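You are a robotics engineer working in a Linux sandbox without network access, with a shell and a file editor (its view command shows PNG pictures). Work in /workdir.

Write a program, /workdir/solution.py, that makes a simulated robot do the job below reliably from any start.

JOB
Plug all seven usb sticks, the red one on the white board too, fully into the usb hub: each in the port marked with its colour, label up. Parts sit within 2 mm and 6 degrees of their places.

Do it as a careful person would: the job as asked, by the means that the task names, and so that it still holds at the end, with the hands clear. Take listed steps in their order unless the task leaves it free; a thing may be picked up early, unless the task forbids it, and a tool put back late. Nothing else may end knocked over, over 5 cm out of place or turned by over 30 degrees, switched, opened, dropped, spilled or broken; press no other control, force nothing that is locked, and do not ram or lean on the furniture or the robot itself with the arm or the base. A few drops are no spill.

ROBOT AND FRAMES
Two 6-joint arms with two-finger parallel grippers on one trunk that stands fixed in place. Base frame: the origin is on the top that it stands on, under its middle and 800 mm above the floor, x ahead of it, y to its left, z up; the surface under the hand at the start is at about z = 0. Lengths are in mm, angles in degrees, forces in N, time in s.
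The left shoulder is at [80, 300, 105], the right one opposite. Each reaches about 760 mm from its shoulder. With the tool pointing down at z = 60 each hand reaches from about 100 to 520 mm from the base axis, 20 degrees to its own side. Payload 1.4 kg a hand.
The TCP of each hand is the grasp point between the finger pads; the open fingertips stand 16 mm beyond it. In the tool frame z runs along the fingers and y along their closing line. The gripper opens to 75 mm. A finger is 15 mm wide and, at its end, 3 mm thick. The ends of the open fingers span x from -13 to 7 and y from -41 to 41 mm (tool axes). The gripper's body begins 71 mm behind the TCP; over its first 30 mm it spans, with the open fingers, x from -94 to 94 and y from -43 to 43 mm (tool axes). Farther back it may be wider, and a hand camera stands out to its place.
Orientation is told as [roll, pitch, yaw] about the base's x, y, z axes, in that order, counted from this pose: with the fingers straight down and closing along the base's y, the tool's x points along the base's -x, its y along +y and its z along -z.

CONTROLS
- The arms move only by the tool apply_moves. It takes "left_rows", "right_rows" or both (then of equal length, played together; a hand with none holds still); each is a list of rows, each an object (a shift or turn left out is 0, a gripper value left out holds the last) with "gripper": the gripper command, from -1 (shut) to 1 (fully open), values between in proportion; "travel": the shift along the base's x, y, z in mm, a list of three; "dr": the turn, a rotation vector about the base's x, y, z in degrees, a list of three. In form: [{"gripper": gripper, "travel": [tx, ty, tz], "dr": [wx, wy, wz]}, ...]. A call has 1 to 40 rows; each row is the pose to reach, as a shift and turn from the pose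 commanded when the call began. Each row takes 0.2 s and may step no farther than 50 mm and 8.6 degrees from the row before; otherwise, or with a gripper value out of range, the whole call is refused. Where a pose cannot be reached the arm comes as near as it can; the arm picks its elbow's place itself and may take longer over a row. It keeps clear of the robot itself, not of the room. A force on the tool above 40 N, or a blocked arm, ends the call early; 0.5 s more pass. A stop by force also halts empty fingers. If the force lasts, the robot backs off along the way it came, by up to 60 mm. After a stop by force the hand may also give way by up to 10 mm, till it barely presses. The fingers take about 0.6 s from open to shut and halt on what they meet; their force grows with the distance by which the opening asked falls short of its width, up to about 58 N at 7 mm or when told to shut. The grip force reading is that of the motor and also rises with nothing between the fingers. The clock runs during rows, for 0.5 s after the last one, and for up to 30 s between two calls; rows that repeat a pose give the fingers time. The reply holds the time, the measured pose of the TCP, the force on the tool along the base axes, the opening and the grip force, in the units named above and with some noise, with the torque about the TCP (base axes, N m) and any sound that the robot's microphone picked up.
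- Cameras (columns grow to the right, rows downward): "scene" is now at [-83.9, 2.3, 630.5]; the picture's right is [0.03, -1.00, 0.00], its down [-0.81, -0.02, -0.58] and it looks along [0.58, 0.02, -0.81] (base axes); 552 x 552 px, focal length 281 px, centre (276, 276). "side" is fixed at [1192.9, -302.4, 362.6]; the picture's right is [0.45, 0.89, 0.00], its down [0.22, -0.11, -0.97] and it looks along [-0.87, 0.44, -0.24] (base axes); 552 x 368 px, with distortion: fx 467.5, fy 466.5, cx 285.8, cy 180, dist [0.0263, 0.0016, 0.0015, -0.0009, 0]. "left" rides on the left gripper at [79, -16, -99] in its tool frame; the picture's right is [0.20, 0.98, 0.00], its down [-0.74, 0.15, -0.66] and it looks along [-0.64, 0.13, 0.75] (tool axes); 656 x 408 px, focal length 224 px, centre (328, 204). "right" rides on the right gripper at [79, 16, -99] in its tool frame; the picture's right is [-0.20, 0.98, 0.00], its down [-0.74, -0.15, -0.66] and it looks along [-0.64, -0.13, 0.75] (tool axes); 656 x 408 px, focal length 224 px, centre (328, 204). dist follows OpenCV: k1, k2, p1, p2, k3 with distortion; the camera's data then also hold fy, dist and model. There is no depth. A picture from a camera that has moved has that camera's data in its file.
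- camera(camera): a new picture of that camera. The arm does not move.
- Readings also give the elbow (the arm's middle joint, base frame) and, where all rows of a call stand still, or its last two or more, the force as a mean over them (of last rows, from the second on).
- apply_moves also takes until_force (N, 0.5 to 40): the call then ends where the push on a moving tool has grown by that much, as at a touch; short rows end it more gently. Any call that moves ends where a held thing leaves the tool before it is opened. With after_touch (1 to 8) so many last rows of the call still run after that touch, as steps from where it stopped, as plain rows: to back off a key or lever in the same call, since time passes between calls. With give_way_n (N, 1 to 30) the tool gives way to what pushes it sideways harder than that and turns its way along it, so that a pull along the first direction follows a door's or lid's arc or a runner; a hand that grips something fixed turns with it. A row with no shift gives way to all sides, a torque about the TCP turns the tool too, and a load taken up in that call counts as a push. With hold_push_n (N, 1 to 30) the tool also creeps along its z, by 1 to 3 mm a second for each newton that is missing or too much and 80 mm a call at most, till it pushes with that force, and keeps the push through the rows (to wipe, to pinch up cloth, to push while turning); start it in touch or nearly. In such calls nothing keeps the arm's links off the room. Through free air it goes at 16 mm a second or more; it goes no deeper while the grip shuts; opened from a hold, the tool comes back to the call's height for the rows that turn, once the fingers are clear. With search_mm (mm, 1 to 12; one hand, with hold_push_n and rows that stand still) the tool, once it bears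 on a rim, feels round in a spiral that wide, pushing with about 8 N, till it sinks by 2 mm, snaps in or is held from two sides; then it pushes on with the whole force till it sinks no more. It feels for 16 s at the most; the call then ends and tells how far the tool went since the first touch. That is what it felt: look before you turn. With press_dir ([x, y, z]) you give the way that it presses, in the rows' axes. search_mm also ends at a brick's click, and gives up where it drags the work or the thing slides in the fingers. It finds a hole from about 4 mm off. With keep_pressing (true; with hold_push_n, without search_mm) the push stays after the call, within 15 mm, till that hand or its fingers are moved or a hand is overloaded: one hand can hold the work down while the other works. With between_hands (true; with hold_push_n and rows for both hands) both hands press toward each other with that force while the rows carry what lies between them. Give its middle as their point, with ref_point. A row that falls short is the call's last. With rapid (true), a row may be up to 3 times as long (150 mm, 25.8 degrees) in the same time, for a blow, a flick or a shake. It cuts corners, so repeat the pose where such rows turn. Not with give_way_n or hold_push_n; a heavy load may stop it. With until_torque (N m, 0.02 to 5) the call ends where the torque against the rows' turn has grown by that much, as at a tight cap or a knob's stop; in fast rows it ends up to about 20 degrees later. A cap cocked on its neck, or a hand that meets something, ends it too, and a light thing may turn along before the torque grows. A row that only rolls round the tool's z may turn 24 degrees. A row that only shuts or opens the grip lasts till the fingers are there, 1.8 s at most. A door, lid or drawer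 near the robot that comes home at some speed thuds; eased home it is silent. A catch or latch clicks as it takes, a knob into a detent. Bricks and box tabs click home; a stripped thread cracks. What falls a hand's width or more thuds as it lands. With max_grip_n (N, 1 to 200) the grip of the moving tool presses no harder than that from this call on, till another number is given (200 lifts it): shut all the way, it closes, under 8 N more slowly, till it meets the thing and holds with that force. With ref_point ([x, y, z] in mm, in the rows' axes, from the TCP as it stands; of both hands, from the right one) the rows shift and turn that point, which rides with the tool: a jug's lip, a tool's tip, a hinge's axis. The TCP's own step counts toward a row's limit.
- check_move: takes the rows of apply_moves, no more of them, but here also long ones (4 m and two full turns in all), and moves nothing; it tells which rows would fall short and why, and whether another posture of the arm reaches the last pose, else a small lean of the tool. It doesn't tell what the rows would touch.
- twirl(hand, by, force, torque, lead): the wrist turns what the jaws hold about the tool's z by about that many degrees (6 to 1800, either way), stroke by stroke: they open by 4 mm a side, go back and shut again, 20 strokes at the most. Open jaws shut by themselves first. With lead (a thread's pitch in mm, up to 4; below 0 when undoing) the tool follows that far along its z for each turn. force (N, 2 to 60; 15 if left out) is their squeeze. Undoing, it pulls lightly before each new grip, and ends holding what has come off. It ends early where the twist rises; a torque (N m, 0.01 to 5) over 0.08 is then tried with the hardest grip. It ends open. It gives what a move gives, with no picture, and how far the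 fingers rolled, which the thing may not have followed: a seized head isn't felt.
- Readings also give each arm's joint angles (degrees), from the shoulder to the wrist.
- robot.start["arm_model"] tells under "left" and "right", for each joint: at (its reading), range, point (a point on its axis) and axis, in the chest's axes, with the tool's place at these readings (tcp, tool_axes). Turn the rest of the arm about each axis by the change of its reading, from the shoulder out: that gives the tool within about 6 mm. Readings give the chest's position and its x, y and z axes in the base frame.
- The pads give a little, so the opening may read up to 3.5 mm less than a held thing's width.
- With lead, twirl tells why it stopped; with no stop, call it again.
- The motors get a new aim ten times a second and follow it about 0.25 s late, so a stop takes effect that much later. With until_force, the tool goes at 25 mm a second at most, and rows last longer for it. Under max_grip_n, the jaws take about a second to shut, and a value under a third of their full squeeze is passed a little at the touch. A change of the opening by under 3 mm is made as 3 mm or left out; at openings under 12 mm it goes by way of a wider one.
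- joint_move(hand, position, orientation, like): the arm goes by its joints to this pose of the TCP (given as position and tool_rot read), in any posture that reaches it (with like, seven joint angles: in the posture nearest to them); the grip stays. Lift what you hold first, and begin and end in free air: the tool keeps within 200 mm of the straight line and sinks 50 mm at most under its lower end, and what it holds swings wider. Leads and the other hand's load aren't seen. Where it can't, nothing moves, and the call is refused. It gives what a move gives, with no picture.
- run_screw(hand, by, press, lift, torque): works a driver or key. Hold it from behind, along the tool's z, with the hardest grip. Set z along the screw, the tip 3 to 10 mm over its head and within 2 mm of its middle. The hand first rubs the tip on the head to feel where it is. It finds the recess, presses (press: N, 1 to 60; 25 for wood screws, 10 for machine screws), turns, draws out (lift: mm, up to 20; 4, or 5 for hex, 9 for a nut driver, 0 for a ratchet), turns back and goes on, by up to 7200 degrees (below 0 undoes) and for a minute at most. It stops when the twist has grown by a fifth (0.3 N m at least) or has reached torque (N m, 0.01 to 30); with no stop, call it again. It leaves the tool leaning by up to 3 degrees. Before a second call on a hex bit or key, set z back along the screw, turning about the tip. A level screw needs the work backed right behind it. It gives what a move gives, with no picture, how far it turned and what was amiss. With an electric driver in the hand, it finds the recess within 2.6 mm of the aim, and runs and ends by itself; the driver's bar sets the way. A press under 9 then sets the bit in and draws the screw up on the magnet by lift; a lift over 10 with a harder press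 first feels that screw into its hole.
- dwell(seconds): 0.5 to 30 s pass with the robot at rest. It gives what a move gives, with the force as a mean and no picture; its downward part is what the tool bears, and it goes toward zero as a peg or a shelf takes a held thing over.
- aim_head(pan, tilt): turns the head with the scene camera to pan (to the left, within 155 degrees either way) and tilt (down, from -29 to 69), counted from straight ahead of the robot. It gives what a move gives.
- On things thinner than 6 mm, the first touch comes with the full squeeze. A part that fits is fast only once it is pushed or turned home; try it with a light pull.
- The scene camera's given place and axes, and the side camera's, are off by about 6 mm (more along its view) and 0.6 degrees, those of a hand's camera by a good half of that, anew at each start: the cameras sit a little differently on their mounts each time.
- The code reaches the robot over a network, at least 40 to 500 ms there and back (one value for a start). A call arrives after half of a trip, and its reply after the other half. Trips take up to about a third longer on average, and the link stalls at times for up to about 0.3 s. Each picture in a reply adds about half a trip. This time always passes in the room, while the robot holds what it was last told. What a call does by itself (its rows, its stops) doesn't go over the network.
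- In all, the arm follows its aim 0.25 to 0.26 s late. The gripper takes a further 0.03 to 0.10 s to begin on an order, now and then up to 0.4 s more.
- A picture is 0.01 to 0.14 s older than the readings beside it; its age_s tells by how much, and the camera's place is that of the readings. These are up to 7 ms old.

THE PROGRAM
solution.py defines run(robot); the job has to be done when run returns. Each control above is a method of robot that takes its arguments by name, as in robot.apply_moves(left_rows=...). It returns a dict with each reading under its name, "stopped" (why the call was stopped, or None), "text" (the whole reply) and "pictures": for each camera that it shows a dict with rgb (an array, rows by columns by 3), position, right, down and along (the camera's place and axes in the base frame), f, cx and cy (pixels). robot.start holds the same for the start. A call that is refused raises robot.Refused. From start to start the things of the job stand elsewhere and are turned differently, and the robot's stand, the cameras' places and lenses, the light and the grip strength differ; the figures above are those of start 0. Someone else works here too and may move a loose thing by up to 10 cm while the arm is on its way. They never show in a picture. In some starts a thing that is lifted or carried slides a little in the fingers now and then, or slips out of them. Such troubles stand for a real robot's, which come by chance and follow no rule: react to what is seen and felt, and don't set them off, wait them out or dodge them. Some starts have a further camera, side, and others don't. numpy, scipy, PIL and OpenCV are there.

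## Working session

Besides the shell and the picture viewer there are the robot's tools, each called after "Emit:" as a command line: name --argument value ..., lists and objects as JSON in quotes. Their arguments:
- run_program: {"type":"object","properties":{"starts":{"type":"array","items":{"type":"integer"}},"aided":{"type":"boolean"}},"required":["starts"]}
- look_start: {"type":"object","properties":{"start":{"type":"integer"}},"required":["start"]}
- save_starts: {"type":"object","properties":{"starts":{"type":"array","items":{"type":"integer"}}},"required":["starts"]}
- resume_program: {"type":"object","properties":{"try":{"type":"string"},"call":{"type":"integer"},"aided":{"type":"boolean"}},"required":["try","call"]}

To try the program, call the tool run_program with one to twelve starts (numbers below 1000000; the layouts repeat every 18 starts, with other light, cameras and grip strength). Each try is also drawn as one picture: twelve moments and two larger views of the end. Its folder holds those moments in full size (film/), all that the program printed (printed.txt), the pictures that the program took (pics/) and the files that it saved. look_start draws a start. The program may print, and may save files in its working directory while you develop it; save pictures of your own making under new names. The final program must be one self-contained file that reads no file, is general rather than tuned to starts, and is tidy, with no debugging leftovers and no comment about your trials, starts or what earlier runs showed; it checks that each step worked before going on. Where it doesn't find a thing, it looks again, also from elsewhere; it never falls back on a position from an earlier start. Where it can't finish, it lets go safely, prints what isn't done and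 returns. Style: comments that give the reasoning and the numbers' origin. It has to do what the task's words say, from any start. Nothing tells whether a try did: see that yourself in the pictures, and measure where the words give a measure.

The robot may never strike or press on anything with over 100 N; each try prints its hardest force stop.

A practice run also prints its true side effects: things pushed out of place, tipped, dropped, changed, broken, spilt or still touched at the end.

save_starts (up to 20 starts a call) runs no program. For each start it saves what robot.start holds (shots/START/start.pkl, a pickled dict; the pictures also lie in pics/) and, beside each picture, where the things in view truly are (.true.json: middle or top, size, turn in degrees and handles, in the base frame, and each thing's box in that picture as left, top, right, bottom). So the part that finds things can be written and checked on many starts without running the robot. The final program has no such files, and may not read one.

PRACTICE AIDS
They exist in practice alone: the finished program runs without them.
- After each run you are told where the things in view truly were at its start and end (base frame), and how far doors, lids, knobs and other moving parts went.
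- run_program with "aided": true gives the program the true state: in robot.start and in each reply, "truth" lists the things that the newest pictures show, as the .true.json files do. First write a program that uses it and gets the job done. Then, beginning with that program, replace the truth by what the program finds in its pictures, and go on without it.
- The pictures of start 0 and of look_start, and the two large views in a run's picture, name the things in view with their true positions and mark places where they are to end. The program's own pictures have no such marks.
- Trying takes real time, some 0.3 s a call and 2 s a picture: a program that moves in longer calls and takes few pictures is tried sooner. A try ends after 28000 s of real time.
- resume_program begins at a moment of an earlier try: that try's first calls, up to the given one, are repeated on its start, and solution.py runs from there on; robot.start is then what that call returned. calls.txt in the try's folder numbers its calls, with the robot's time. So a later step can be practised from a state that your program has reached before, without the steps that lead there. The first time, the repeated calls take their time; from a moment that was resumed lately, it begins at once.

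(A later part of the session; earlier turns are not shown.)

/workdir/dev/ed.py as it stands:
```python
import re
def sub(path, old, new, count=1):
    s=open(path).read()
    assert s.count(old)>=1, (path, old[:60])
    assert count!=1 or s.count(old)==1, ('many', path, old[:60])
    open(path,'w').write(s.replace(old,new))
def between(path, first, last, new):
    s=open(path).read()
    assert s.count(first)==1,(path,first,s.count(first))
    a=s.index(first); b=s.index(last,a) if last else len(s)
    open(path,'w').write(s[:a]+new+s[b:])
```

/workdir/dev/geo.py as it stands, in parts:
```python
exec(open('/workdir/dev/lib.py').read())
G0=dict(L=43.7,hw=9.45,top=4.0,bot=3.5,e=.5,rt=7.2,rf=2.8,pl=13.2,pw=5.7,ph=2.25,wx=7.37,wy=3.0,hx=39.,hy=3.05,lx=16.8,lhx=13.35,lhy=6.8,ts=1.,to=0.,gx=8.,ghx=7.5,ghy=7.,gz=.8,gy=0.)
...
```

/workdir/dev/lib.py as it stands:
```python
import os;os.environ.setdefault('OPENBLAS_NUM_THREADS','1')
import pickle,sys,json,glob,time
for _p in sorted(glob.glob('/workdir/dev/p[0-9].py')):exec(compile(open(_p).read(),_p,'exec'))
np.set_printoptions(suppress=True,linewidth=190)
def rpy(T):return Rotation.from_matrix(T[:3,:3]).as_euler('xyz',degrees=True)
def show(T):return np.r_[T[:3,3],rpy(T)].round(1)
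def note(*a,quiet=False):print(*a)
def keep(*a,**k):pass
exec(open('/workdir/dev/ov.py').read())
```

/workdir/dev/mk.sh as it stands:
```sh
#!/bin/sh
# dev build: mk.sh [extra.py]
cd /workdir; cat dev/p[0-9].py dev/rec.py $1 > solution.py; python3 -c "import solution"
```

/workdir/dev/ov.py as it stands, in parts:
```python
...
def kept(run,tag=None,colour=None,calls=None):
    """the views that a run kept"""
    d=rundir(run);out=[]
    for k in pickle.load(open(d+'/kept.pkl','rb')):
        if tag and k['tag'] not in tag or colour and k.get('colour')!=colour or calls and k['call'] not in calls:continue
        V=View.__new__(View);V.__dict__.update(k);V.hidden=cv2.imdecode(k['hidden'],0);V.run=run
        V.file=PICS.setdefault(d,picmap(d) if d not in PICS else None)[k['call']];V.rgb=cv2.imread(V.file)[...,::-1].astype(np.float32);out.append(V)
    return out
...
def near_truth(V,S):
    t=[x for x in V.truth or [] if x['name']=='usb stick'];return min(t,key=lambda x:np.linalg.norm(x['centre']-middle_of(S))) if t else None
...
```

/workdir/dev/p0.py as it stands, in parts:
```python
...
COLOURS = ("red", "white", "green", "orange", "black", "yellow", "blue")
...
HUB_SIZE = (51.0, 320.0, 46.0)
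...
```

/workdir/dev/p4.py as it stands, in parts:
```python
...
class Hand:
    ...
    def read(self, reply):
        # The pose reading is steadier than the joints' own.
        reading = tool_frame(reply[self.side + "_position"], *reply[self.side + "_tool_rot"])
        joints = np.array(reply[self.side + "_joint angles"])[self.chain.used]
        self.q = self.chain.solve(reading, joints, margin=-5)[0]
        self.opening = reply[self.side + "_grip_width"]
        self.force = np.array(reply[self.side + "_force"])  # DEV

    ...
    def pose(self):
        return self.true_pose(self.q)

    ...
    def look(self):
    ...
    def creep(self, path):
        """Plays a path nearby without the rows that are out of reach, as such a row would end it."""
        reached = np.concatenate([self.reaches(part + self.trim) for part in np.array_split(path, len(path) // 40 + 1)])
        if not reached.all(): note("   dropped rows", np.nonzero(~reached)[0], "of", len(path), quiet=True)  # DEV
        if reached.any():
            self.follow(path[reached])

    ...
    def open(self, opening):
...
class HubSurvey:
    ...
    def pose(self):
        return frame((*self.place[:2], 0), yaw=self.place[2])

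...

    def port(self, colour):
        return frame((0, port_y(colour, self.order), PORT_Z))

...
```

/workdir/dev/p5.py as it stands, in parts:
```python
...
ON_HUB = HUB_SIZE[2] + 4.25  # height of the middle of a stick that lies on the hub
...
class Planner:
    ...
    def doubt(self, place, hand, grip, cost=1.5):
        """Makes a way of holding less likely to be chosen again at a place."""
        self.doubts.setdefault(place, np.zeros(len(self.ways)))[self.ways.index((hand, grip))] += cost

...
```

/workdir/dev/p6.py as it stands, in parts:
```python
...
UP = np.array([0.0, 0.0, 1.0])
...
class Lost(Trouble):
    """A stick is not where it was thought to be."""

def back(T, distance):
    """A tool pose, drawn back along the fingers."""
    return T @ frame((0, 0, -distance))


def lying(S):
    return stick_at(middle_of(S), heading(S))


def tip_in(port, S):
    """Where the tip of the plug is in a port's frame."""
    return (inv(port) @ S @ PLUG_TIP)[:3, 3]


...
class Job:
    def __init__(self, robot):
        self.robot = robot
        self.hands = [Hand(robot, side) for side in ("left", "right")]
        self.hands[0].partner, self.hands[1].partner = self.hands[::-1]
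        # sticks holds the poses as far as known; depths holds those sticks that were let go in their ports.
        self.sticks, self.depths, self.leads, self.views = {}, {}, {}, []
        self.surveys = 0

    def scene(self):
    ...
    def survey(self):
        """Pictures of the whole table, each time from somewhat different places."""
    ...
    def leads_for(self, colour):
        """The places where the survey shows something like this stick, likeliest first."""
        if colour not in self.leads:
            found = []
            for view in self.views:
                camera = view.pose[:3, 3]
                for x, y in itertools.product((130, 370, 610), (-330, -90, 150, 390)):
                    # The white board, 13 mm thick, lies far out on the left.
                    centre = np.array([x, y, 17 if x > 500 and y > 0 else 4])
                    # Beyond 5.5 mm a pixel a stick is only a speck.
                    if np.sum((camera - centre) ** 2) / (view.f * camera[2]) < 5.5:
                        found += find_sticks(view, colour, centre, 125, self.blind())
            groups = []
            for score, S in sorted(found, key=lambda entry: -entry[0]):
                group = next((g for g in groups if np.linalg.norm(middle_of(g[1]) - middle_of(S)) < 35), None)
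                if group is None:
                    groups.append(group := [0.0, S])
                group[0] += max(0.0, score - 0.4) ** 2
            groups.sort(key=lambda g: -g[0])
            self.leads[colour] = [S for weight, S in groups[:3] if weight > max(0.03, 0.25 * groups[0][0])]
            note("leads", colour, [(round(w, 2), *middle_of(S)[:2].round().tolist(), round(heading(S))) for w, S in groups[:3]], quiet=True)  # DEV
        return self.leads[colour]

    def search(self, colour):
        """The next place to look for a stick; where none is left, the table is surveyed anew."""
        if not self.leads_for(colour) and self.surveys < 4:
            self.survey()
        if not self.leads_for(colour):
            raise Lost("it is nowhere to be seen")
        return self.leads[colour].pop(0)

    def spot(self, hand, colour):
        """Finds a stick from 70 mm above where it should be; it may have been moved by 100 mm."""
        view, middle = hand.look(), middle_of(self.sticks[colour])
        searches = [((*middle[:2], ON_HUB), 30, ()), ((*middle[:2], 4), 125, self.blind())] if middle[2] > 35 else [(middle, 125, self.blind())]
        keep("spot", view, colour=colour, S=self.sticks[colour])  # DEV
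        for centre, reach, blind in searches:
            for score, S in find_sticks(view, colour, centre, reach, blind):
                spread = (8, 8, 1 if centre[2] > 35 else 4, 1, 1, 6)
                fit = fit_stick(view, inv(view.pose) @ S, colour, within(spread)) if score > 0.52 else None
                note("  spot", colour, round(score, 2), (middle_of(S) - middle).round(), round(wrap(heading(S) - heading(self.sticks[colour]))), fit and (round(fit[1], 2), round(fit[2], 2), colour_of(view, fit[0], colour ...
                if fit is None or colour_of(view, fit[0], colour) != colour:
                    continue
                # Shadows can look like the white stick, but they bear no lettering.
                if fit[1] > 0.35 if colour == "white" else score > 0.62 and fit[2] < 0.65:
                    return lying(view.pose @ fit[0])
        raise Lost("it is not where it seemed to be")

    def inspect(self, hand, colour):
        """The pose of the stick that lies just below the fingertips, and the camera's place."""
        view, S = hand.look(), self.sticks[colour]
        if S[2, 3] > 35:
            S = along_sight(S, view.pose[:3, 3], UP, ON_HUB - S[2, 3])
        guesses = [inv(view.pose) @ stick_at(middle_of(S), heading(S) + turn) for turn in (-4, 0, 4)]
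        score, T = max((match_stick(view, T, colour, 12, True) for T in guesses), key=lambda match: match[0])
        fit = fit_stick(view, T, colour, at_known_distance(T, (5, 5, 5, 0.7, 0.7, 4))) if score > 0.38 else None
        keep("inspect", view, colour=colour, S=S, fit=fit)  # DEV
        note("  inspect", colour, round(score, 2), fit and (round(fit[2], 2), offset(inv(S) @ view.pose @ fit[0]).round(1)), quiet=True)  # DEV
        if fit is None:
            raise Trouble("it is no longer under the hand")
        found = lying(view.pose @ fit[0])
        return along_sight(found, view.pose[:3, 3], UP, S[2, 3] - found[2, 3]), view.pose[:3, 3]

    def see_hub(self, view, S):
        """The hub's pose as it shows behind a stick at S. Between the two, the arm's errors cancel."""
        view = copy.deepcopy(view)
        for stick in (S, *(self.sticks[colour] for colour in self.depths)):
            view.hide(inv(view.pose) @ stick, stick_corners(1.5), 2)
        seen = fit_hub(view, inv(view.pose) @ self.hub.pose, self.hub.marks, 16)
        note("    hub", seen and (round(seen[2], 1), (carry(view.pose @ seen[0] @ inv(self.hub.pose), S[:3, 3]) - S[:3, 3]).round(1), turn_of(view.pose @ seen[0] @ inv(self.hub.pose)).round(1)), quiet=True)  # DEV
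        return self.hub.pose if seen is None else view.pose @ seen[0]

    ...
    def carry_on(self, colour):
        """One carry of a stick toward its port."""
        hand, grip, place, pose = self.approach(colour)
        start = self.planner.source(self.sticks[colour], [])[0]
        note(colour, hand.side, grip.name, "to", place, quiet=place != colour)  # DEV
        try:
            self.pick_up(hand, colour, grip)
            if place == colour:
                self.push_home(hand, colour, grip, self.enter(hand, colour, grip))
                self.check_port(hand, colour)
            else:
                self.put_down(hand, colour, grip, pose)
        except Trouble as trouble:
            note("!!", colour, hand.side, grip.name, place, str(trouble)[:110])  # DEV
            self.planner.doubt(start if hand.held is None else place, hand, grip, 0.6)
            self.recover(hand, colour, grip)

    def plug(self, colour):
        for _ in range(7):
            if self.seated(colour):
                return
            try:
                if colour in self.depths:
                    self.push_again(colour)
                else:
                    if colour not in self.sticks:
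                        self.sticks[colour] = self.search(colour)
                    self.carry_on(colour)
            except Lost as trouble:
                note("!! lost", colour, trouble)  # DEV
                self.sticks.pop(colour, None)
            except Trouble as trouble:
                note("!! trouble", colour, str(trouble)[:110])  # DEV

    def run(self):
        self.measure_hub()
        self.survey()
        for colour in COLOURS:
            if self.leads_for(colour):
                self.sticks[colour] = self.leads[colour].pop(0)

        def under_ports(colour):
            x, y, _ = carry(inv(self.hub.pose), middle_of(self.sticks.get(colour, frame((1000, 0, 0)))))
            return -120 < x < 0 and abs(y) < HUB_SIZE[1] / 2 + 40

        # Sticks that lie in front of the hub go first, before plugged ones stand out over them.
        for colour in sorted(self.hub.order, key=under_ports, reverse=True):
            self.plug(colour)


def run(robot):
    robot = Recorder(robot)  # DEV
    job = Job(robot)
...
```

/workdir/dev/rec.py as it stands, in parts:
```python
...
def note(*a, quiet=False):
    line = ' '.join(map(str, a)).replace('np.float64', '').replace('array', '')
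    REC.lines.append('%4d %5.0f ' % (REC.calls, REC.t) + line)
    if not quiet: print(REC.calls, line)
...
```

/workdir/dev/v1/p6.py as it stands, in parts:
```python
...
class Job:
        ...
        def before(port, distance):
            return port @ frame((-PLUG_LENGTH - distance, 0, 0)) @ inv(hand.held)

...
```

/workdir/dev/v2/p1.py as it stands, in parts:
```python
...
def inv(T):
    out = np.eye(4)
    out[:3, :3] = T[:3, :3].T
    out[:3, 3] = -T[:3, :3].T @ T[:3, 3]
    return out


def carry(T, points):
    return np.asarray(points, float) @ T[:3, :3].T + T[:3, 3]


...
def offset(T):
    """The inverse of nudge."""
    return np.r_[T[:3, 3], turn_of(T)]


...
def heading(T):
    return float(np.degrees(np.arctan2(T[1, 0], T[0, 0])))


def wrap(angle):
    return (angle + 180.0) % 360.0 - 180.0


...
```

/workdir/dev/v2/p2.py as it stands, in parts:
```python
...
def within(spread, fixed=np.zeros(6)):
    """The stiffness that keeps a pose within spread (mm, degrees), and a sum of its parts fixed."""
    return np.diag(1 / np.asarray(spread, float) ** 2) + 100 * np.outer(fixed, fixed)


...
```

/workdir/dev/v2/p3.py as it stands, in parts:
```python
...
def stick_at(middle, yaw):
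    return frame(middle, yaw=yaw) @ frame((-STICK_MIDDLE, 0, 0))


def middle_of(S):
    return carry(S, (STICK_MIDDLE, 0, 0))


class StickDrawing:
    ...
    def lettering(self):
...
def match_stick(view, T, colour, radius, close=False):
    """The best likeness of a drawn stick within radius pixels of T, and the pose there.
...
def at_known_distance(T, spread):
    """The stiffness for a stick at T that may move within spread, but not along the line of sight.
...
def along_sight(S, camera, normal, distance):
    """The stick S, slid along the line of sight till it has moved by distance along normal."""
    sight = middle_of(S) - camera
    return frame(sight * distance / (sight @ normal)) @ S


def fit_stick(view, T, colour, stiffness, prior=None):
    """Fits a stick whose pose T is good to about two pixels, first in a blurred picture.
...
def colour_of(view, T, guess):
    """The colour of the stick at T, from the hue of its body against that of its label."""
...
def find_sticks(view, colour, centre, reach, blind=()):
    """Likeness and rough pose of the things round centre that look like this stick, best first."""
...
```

```bash
cd /workdir; cat > /tmp/ed2.py <<'E'
import sys;sys.path.insert(0,'dev')
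from ed import *
p='dev/p6.py'
between(p,'    def spot(','    def see_hub(','''    def spot(self, hand, colour):
        """Finds a stick from 70 mm above where it should be; it may have been moved by 100 mm."""
        view, middle = hand.look(), middle_of(self.sticks[colour])
        keep("spot", view, colour=colour, S=self.sticks[colour])  # DEV
        if middle[2] > 35:
            # Among the hub's labels only the pattern on a stick's own top is sure to stand out.
            found = recognise(view, self.sticks[colour], colour, 8, 0.48)
            if found is not None:
                return found
        for level, blind in ((4 if middle[2] > 35 else middle[2], self.blind()), (ON_HUB, ())):
            for score, S in find_sticks(view, colour, (*middle[:2], level), 125, blind):
                if score < 0.52 or level > 35 and not self.hub.is_under(S):
                    continue
                fit = fit_stick(view, inv(view.pose) @ S, colour, within((8, 8, 1 if level > 35 else 4, 1, 1, 6)))
                note("  spot", colour, round(score, 2), (middle_of(S) - middle).round(), round(wrap(heading(S) - heading(self.sticks[colour]))), fit and (round(fit[1], 2), round(fit[2], 2), colour_of(view, fit[0], colour), round(match_stick(view, fit[0], colour, 2, True)[0], 2)), quiet=True)  # DEV
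                if fit is None or colour_of(view, fit[0], colour) != colour:
                    continue
                # Shadows and the hub's labels can look like the white stick, but they lack its lettering.
                if match_stick(view, fit[0], colour, 2, True)[0] > 0.42 if colour == "white" else score > 0.62 and fit[2] < 0.65:
                    return lying(view.pose @ fit[0])
        raise Lost("it is not where it seemed to be")

    def inspect(self, hand, colour):
        """The pose of the stick that lies just below the fingertips, and the camera's place."""
        view, S = hand.look(), self.sticks[colour]
        camera = view.pose[:3, 3]
        found = recognise(view, along_sight(S, camera, UP, ON_HUB - S[2, 3]) if S[2, 3] > 35 else S, colour, 4, 0.38)
        if found is None:
            raise Moved("it is no longer under the hand")
        return found, camera

''')
sub(p,'''def back(T, distance):''','''class Moved(Trouble):
    """A stick was moved while the hand came down to it."""


def back(T, distance):''')
sub(p,'''def tip_in(port, S):''','''def recognise(view, S, colour, turn, least):
    """The pose of a stick that lies at the height of S, within 13 pixels and turn degrees of it, or None."""
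    guesses = [inv(view.pose) @ stick_at(middle_of(S), heading(S) + k * turn) for k in (-1, 0, 1)]
    score, T = max((match_stick(view, T, colour, 13, True) for T in guesses), key=lambda match: match[0])
    fit = fit_stick(view, T, colour, at_known_distance(T, (5, 5, 5, 0.7, 0.7, 4))) if score > least else None
    keep("inspect", view, colour=colour, S=S, fit=fit)  # DEV
    note("  inspect", colour, round(score, 2), fit and (round(fit[2], 2), offset(inv(S) @ view.pose @ fit[0]).round(1)), quiet=True)  # DEV
    if fit is None:
        return None
    found = lying(view.pose @ fit[0])
    return along_sight(found, view.pose[:3, 3], UP, S[2, 3] - found[2, 3])


def tip_in(port, S):''')
sub(p,'''            self.planner.doubt(start if hand.held is None else place, hand, grip, 0.6)
''','''            if not isinstance(trouble, Moved):
                self.planner.doubt(start if hand.held is None else place, hand, grip, 0.6)
''')
sub(p,"        self.surveys = 0\n","        self.surveys, self.searches = 0, dict.fromkeys(COLOURS, 0)\n")
sub(p,'''        if not self.leads_for(colour) and self.surveys < 4:
            self.survey()
''','''        if not self.leads_for(colour) and self.searches[colour] < 3:
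            self.searches[colour] += 1
            self.survey()
''')
sub(p,'''                        found += find_sticks(view, colour, centre, 125, self.blind())
''','''                        found += find_sticks(view, colour, centre, 125, self.blind())
                # Later on a stick may also have fallen onto the hub.
                for y in (-85, 85) * (self.surveys > 1):
                    found += [(score, S) for score, S in find_sticks(view, colour, carry(self.hub.pose, (25, y, ON_HUB)), 90)
                              if score > 0.66 and self.hub.is_under(S)]
''')
sub(p,"        for _ in range(7):\n            if self.seated","        for _ in range(8):\n            if self.seated")
sub(p,'''        for colour in sorted(self.hub.order, key=under_ports, reverse=True):
            self.plug(colour)
''','''        for colour in sorted(self.hub.order, key=under_ports, reverse=True):
            self.plug(colour)
        self.planner.doubts.clear()
        for colour in self.hub.order:
            self.plug(colour)
''')
sub('dev/p4.py','''    def port(self, colour):''','''    def is_under(self, S):
        x, y, _ = carry(inv(self.pose), middle_of(S))
        return -5 < x < HUB_SIZE[0] + 5 and abs(y) < HUB_SIZE[1] / 2 + 5

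    def port(self, colour):''')
E
python3 /tmp/ed2.py && dev/mk.sh && cat > /tmp/a.py <<'E'
exec(open('/workdir/dev/lib.py').read())
def rep(V,S):
    out=[]
    for score,S in find_sticks(V,'white',(*middle_of(S)[:2],4),125):
        if score<.5:continue
        t=near_truth(V,S);true=t and np.linalg.norm(t['centre']-middle_of(S))<25
        fit=fit_stick(V,inv(V.pose)@S,'white',within((8,8,4,1,1,6)))
        if fit and colour_of(V,fit[0],'white')=='white':out.append(('T' if true and abs(wrap(heading(S)-t['yaw']-180))<30 else 'F',round(score,2),round(fit[1],2),round(fit[2],2),round(match_stick(V,fit[0],'white',2,True)[0],2)))
    return str(out).replace('np.float64','')
for run in('017_start0','018_start0','019_start1','019_start4','019_start5','019_start11'):
    for V in kept(run,('spot',),'white'):print(run,V.call,rep(V,V.S))
E
python3 /tmp/a.py; ls /tmp/D.pkl; grep -n "hover" dev/*.py | head -5
```

```text
017_start0 60 [('T', 0.72, (1.05), (0.42), 0.8)]
017_start0 109 [('T', 0.72, (0.91), (0.44), 0.73)]
017_start0 163 [('T', 0.7, (0.92), (0.45), 0.77)]
017_start0 170 []
017_start0 174 [('F', 0.62, (0.16), (0.32), 0.61), ('F', 0.61, (0.07), (0.56), 0.47)]
017_start0 177 [('F', 0.61, (0.25), (0.47), 0.57), ('F', 0.56, (0.03), (0.57), 0.36)]
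017_start0 180 [('F', 0.62, (0.14), (0.34), 0.59), ('F', 0.57, (0.04), (0.56), 0.41)]
017_start0 183 [('F', 0.61, (0.2), (0.35), 0.6)]
017_start0 202 []
017_start0 230 []
017_start0 233 [('F', 0.62, (0.2), (0.51), 0.59), ('F', 0.57, (0.01), (0.52), 0.36)]
017_start0 236 [('F', 0.61, (0.17), (0.47), 0.58), ('F', 0.56, (0.05), (0.56), 0.38)]
017_start0 245 [('F', 0.62, (0.15), (0.36), 0.61), ('F', 0.57, (0.07), (0.55), 0.42)]
017_start0 252 [('F', 0.61, (0.19), (0.37), 0.6), ('F', 0.56, (0.04), (0.46), 0.4)]
017_start0 259 [('F', 0.62, (0.2), (0.27), 0.59), ('F', 0.57, (0.06), (0.46), 0.45)]
017_start0 303 []
017_start0 306 []
018_start0 64 [('T', 0.74, (0.98), (0.41), 0.74)]
019_start1 108 [('T', 0.87, (0.99), (0.39), 0.77)]
019_start1 128 []
019_start1 130 []
019_start1 135 []
019_start1 165 [('F', 0.52, (0.01), (0.56), 0.45)]
019_start1 168 []
019_start1 172 []
019_start4 111 [('T', 0.83, (0.84), (0.35), 0.78), ('F', 0.53, (-0.0), (0.65), 0.11)]
019_start5 195 [('T', 0.8, (1.27), (0.46), 0.86), ('F', 0.52, (0.03), (0.54), 0.48)]
019_start5 202 [('T', 0.78, (1.38), (0.48), 0.78), ('F', 0.54, (-0.43), (0.66), 0.42), ('F', 0.53, (0.06), (0.58), 0.53)]
019_start5 207 [('F', 0.74, (0.71), (0.53), 0.63), ('F', 0.57, (0.0), (0.77), 0.22), ('F', 0.52, (0.02), (0.65), 0.26)]
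019_start5 211 [('T', 0.81, (1.39), (0.48), 0.82)]
019_start5 216 [('T', 0.75, (0.92), (0.38), 0.71), ('F', 0.55, (0.01), (0.78), 0.16)]
019_start5 235 []
019_start5 266 []
019_start5 269 []
019_start5 301 []
019_start11 144 [('T', 0.82, (1.08), (0.36), 0.83)]
/tmp/D.pkl
```

```bash
cd /workdir; cat > /tmp/ed3.py <<'E'
import sys;sys.path.insert(0,'dev')
from ed import *
p='dev/p6.py'
between(p,'                # Shadows and the hub','        raise Lost("it is not where it seemed','''                if colour == "white":
                    # Shadows and the hub's labels can look like this stick, but they lack its lettering.
                    sure = fit[1] > 0.35 and match_stick(view, fit[0], colour, 2, True)[0] > 0.5
                else:
                    sure = score > 0.62 and fit[2] < 0.65
                if sure:
                    return lying(view.pose @ fit[0])
''')
E
python3 /tmp/ed3.py && dev/mk.sh && sed -i 's/def fake_reach(hand,grip,S,ported):/def fake_reach(hand,grip,S,ported):\n    if ported and hand.side=="left" and S[1,3]>200 and (S@frame((-ported,0,0))@grip.pose)[0,3]<107:return False/' /tmp/t5.py && sed -i 's/^def note(\*a,quiet=False):print(\*a)/def note(*a,quiet=False):\n    if "blocked" not in a[0]:print(*a)/' dev/lib.py && python3 /tmp/t5.py 11 5 | cut -c1-200
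```

```text
11 [170.  64.   1.] 3.9 0.24
  plan [('left', (0, 6, 0), 'red')]
  plan [('left', (0, -8, 0), 'white')]
  plan [('left', (0, -28, 0), 'green')]
  plan [('right', (180, -8, 0), [-126.0, 150.0]), ('right', (0, -8, 0), 'orange')]
  plan [('left', (180, -8, 0), [-66.0, 45.0]), ('right', (0, -7, -16), 'black')]
  plan [('right', (180, -8, 0), [-92.0, -120.0]), ('left', (0, 6, 0), 'yellow')]
  plan [('right', (0, -8, 0), 'blue')]
4.757149696350098
5 [210. 144.   1.] 3.4 0.22
  plan [('left', (-90, -28, 0), [-144.0, -45.0]), ('right', (0, -7, 24), 'red')]
  plan [('left', (180, -8, 0), [-126.0, 30.0]), ('left', (0, -28, 0), 'white')]
  plan [('right', (180, -28, 0), [-154.0, -90.0]), ('left', (0, -8, 0), 'green')]
  plan [('right', (0, -8, 0), 'orange')]
  plan [('left', (0, -8, 0), 'black')]
  plan [('right', (0, -8, 0), 'yellow')]
  plan [('right', (0, -8, 0), 'blue')]
4.246603012084961
```

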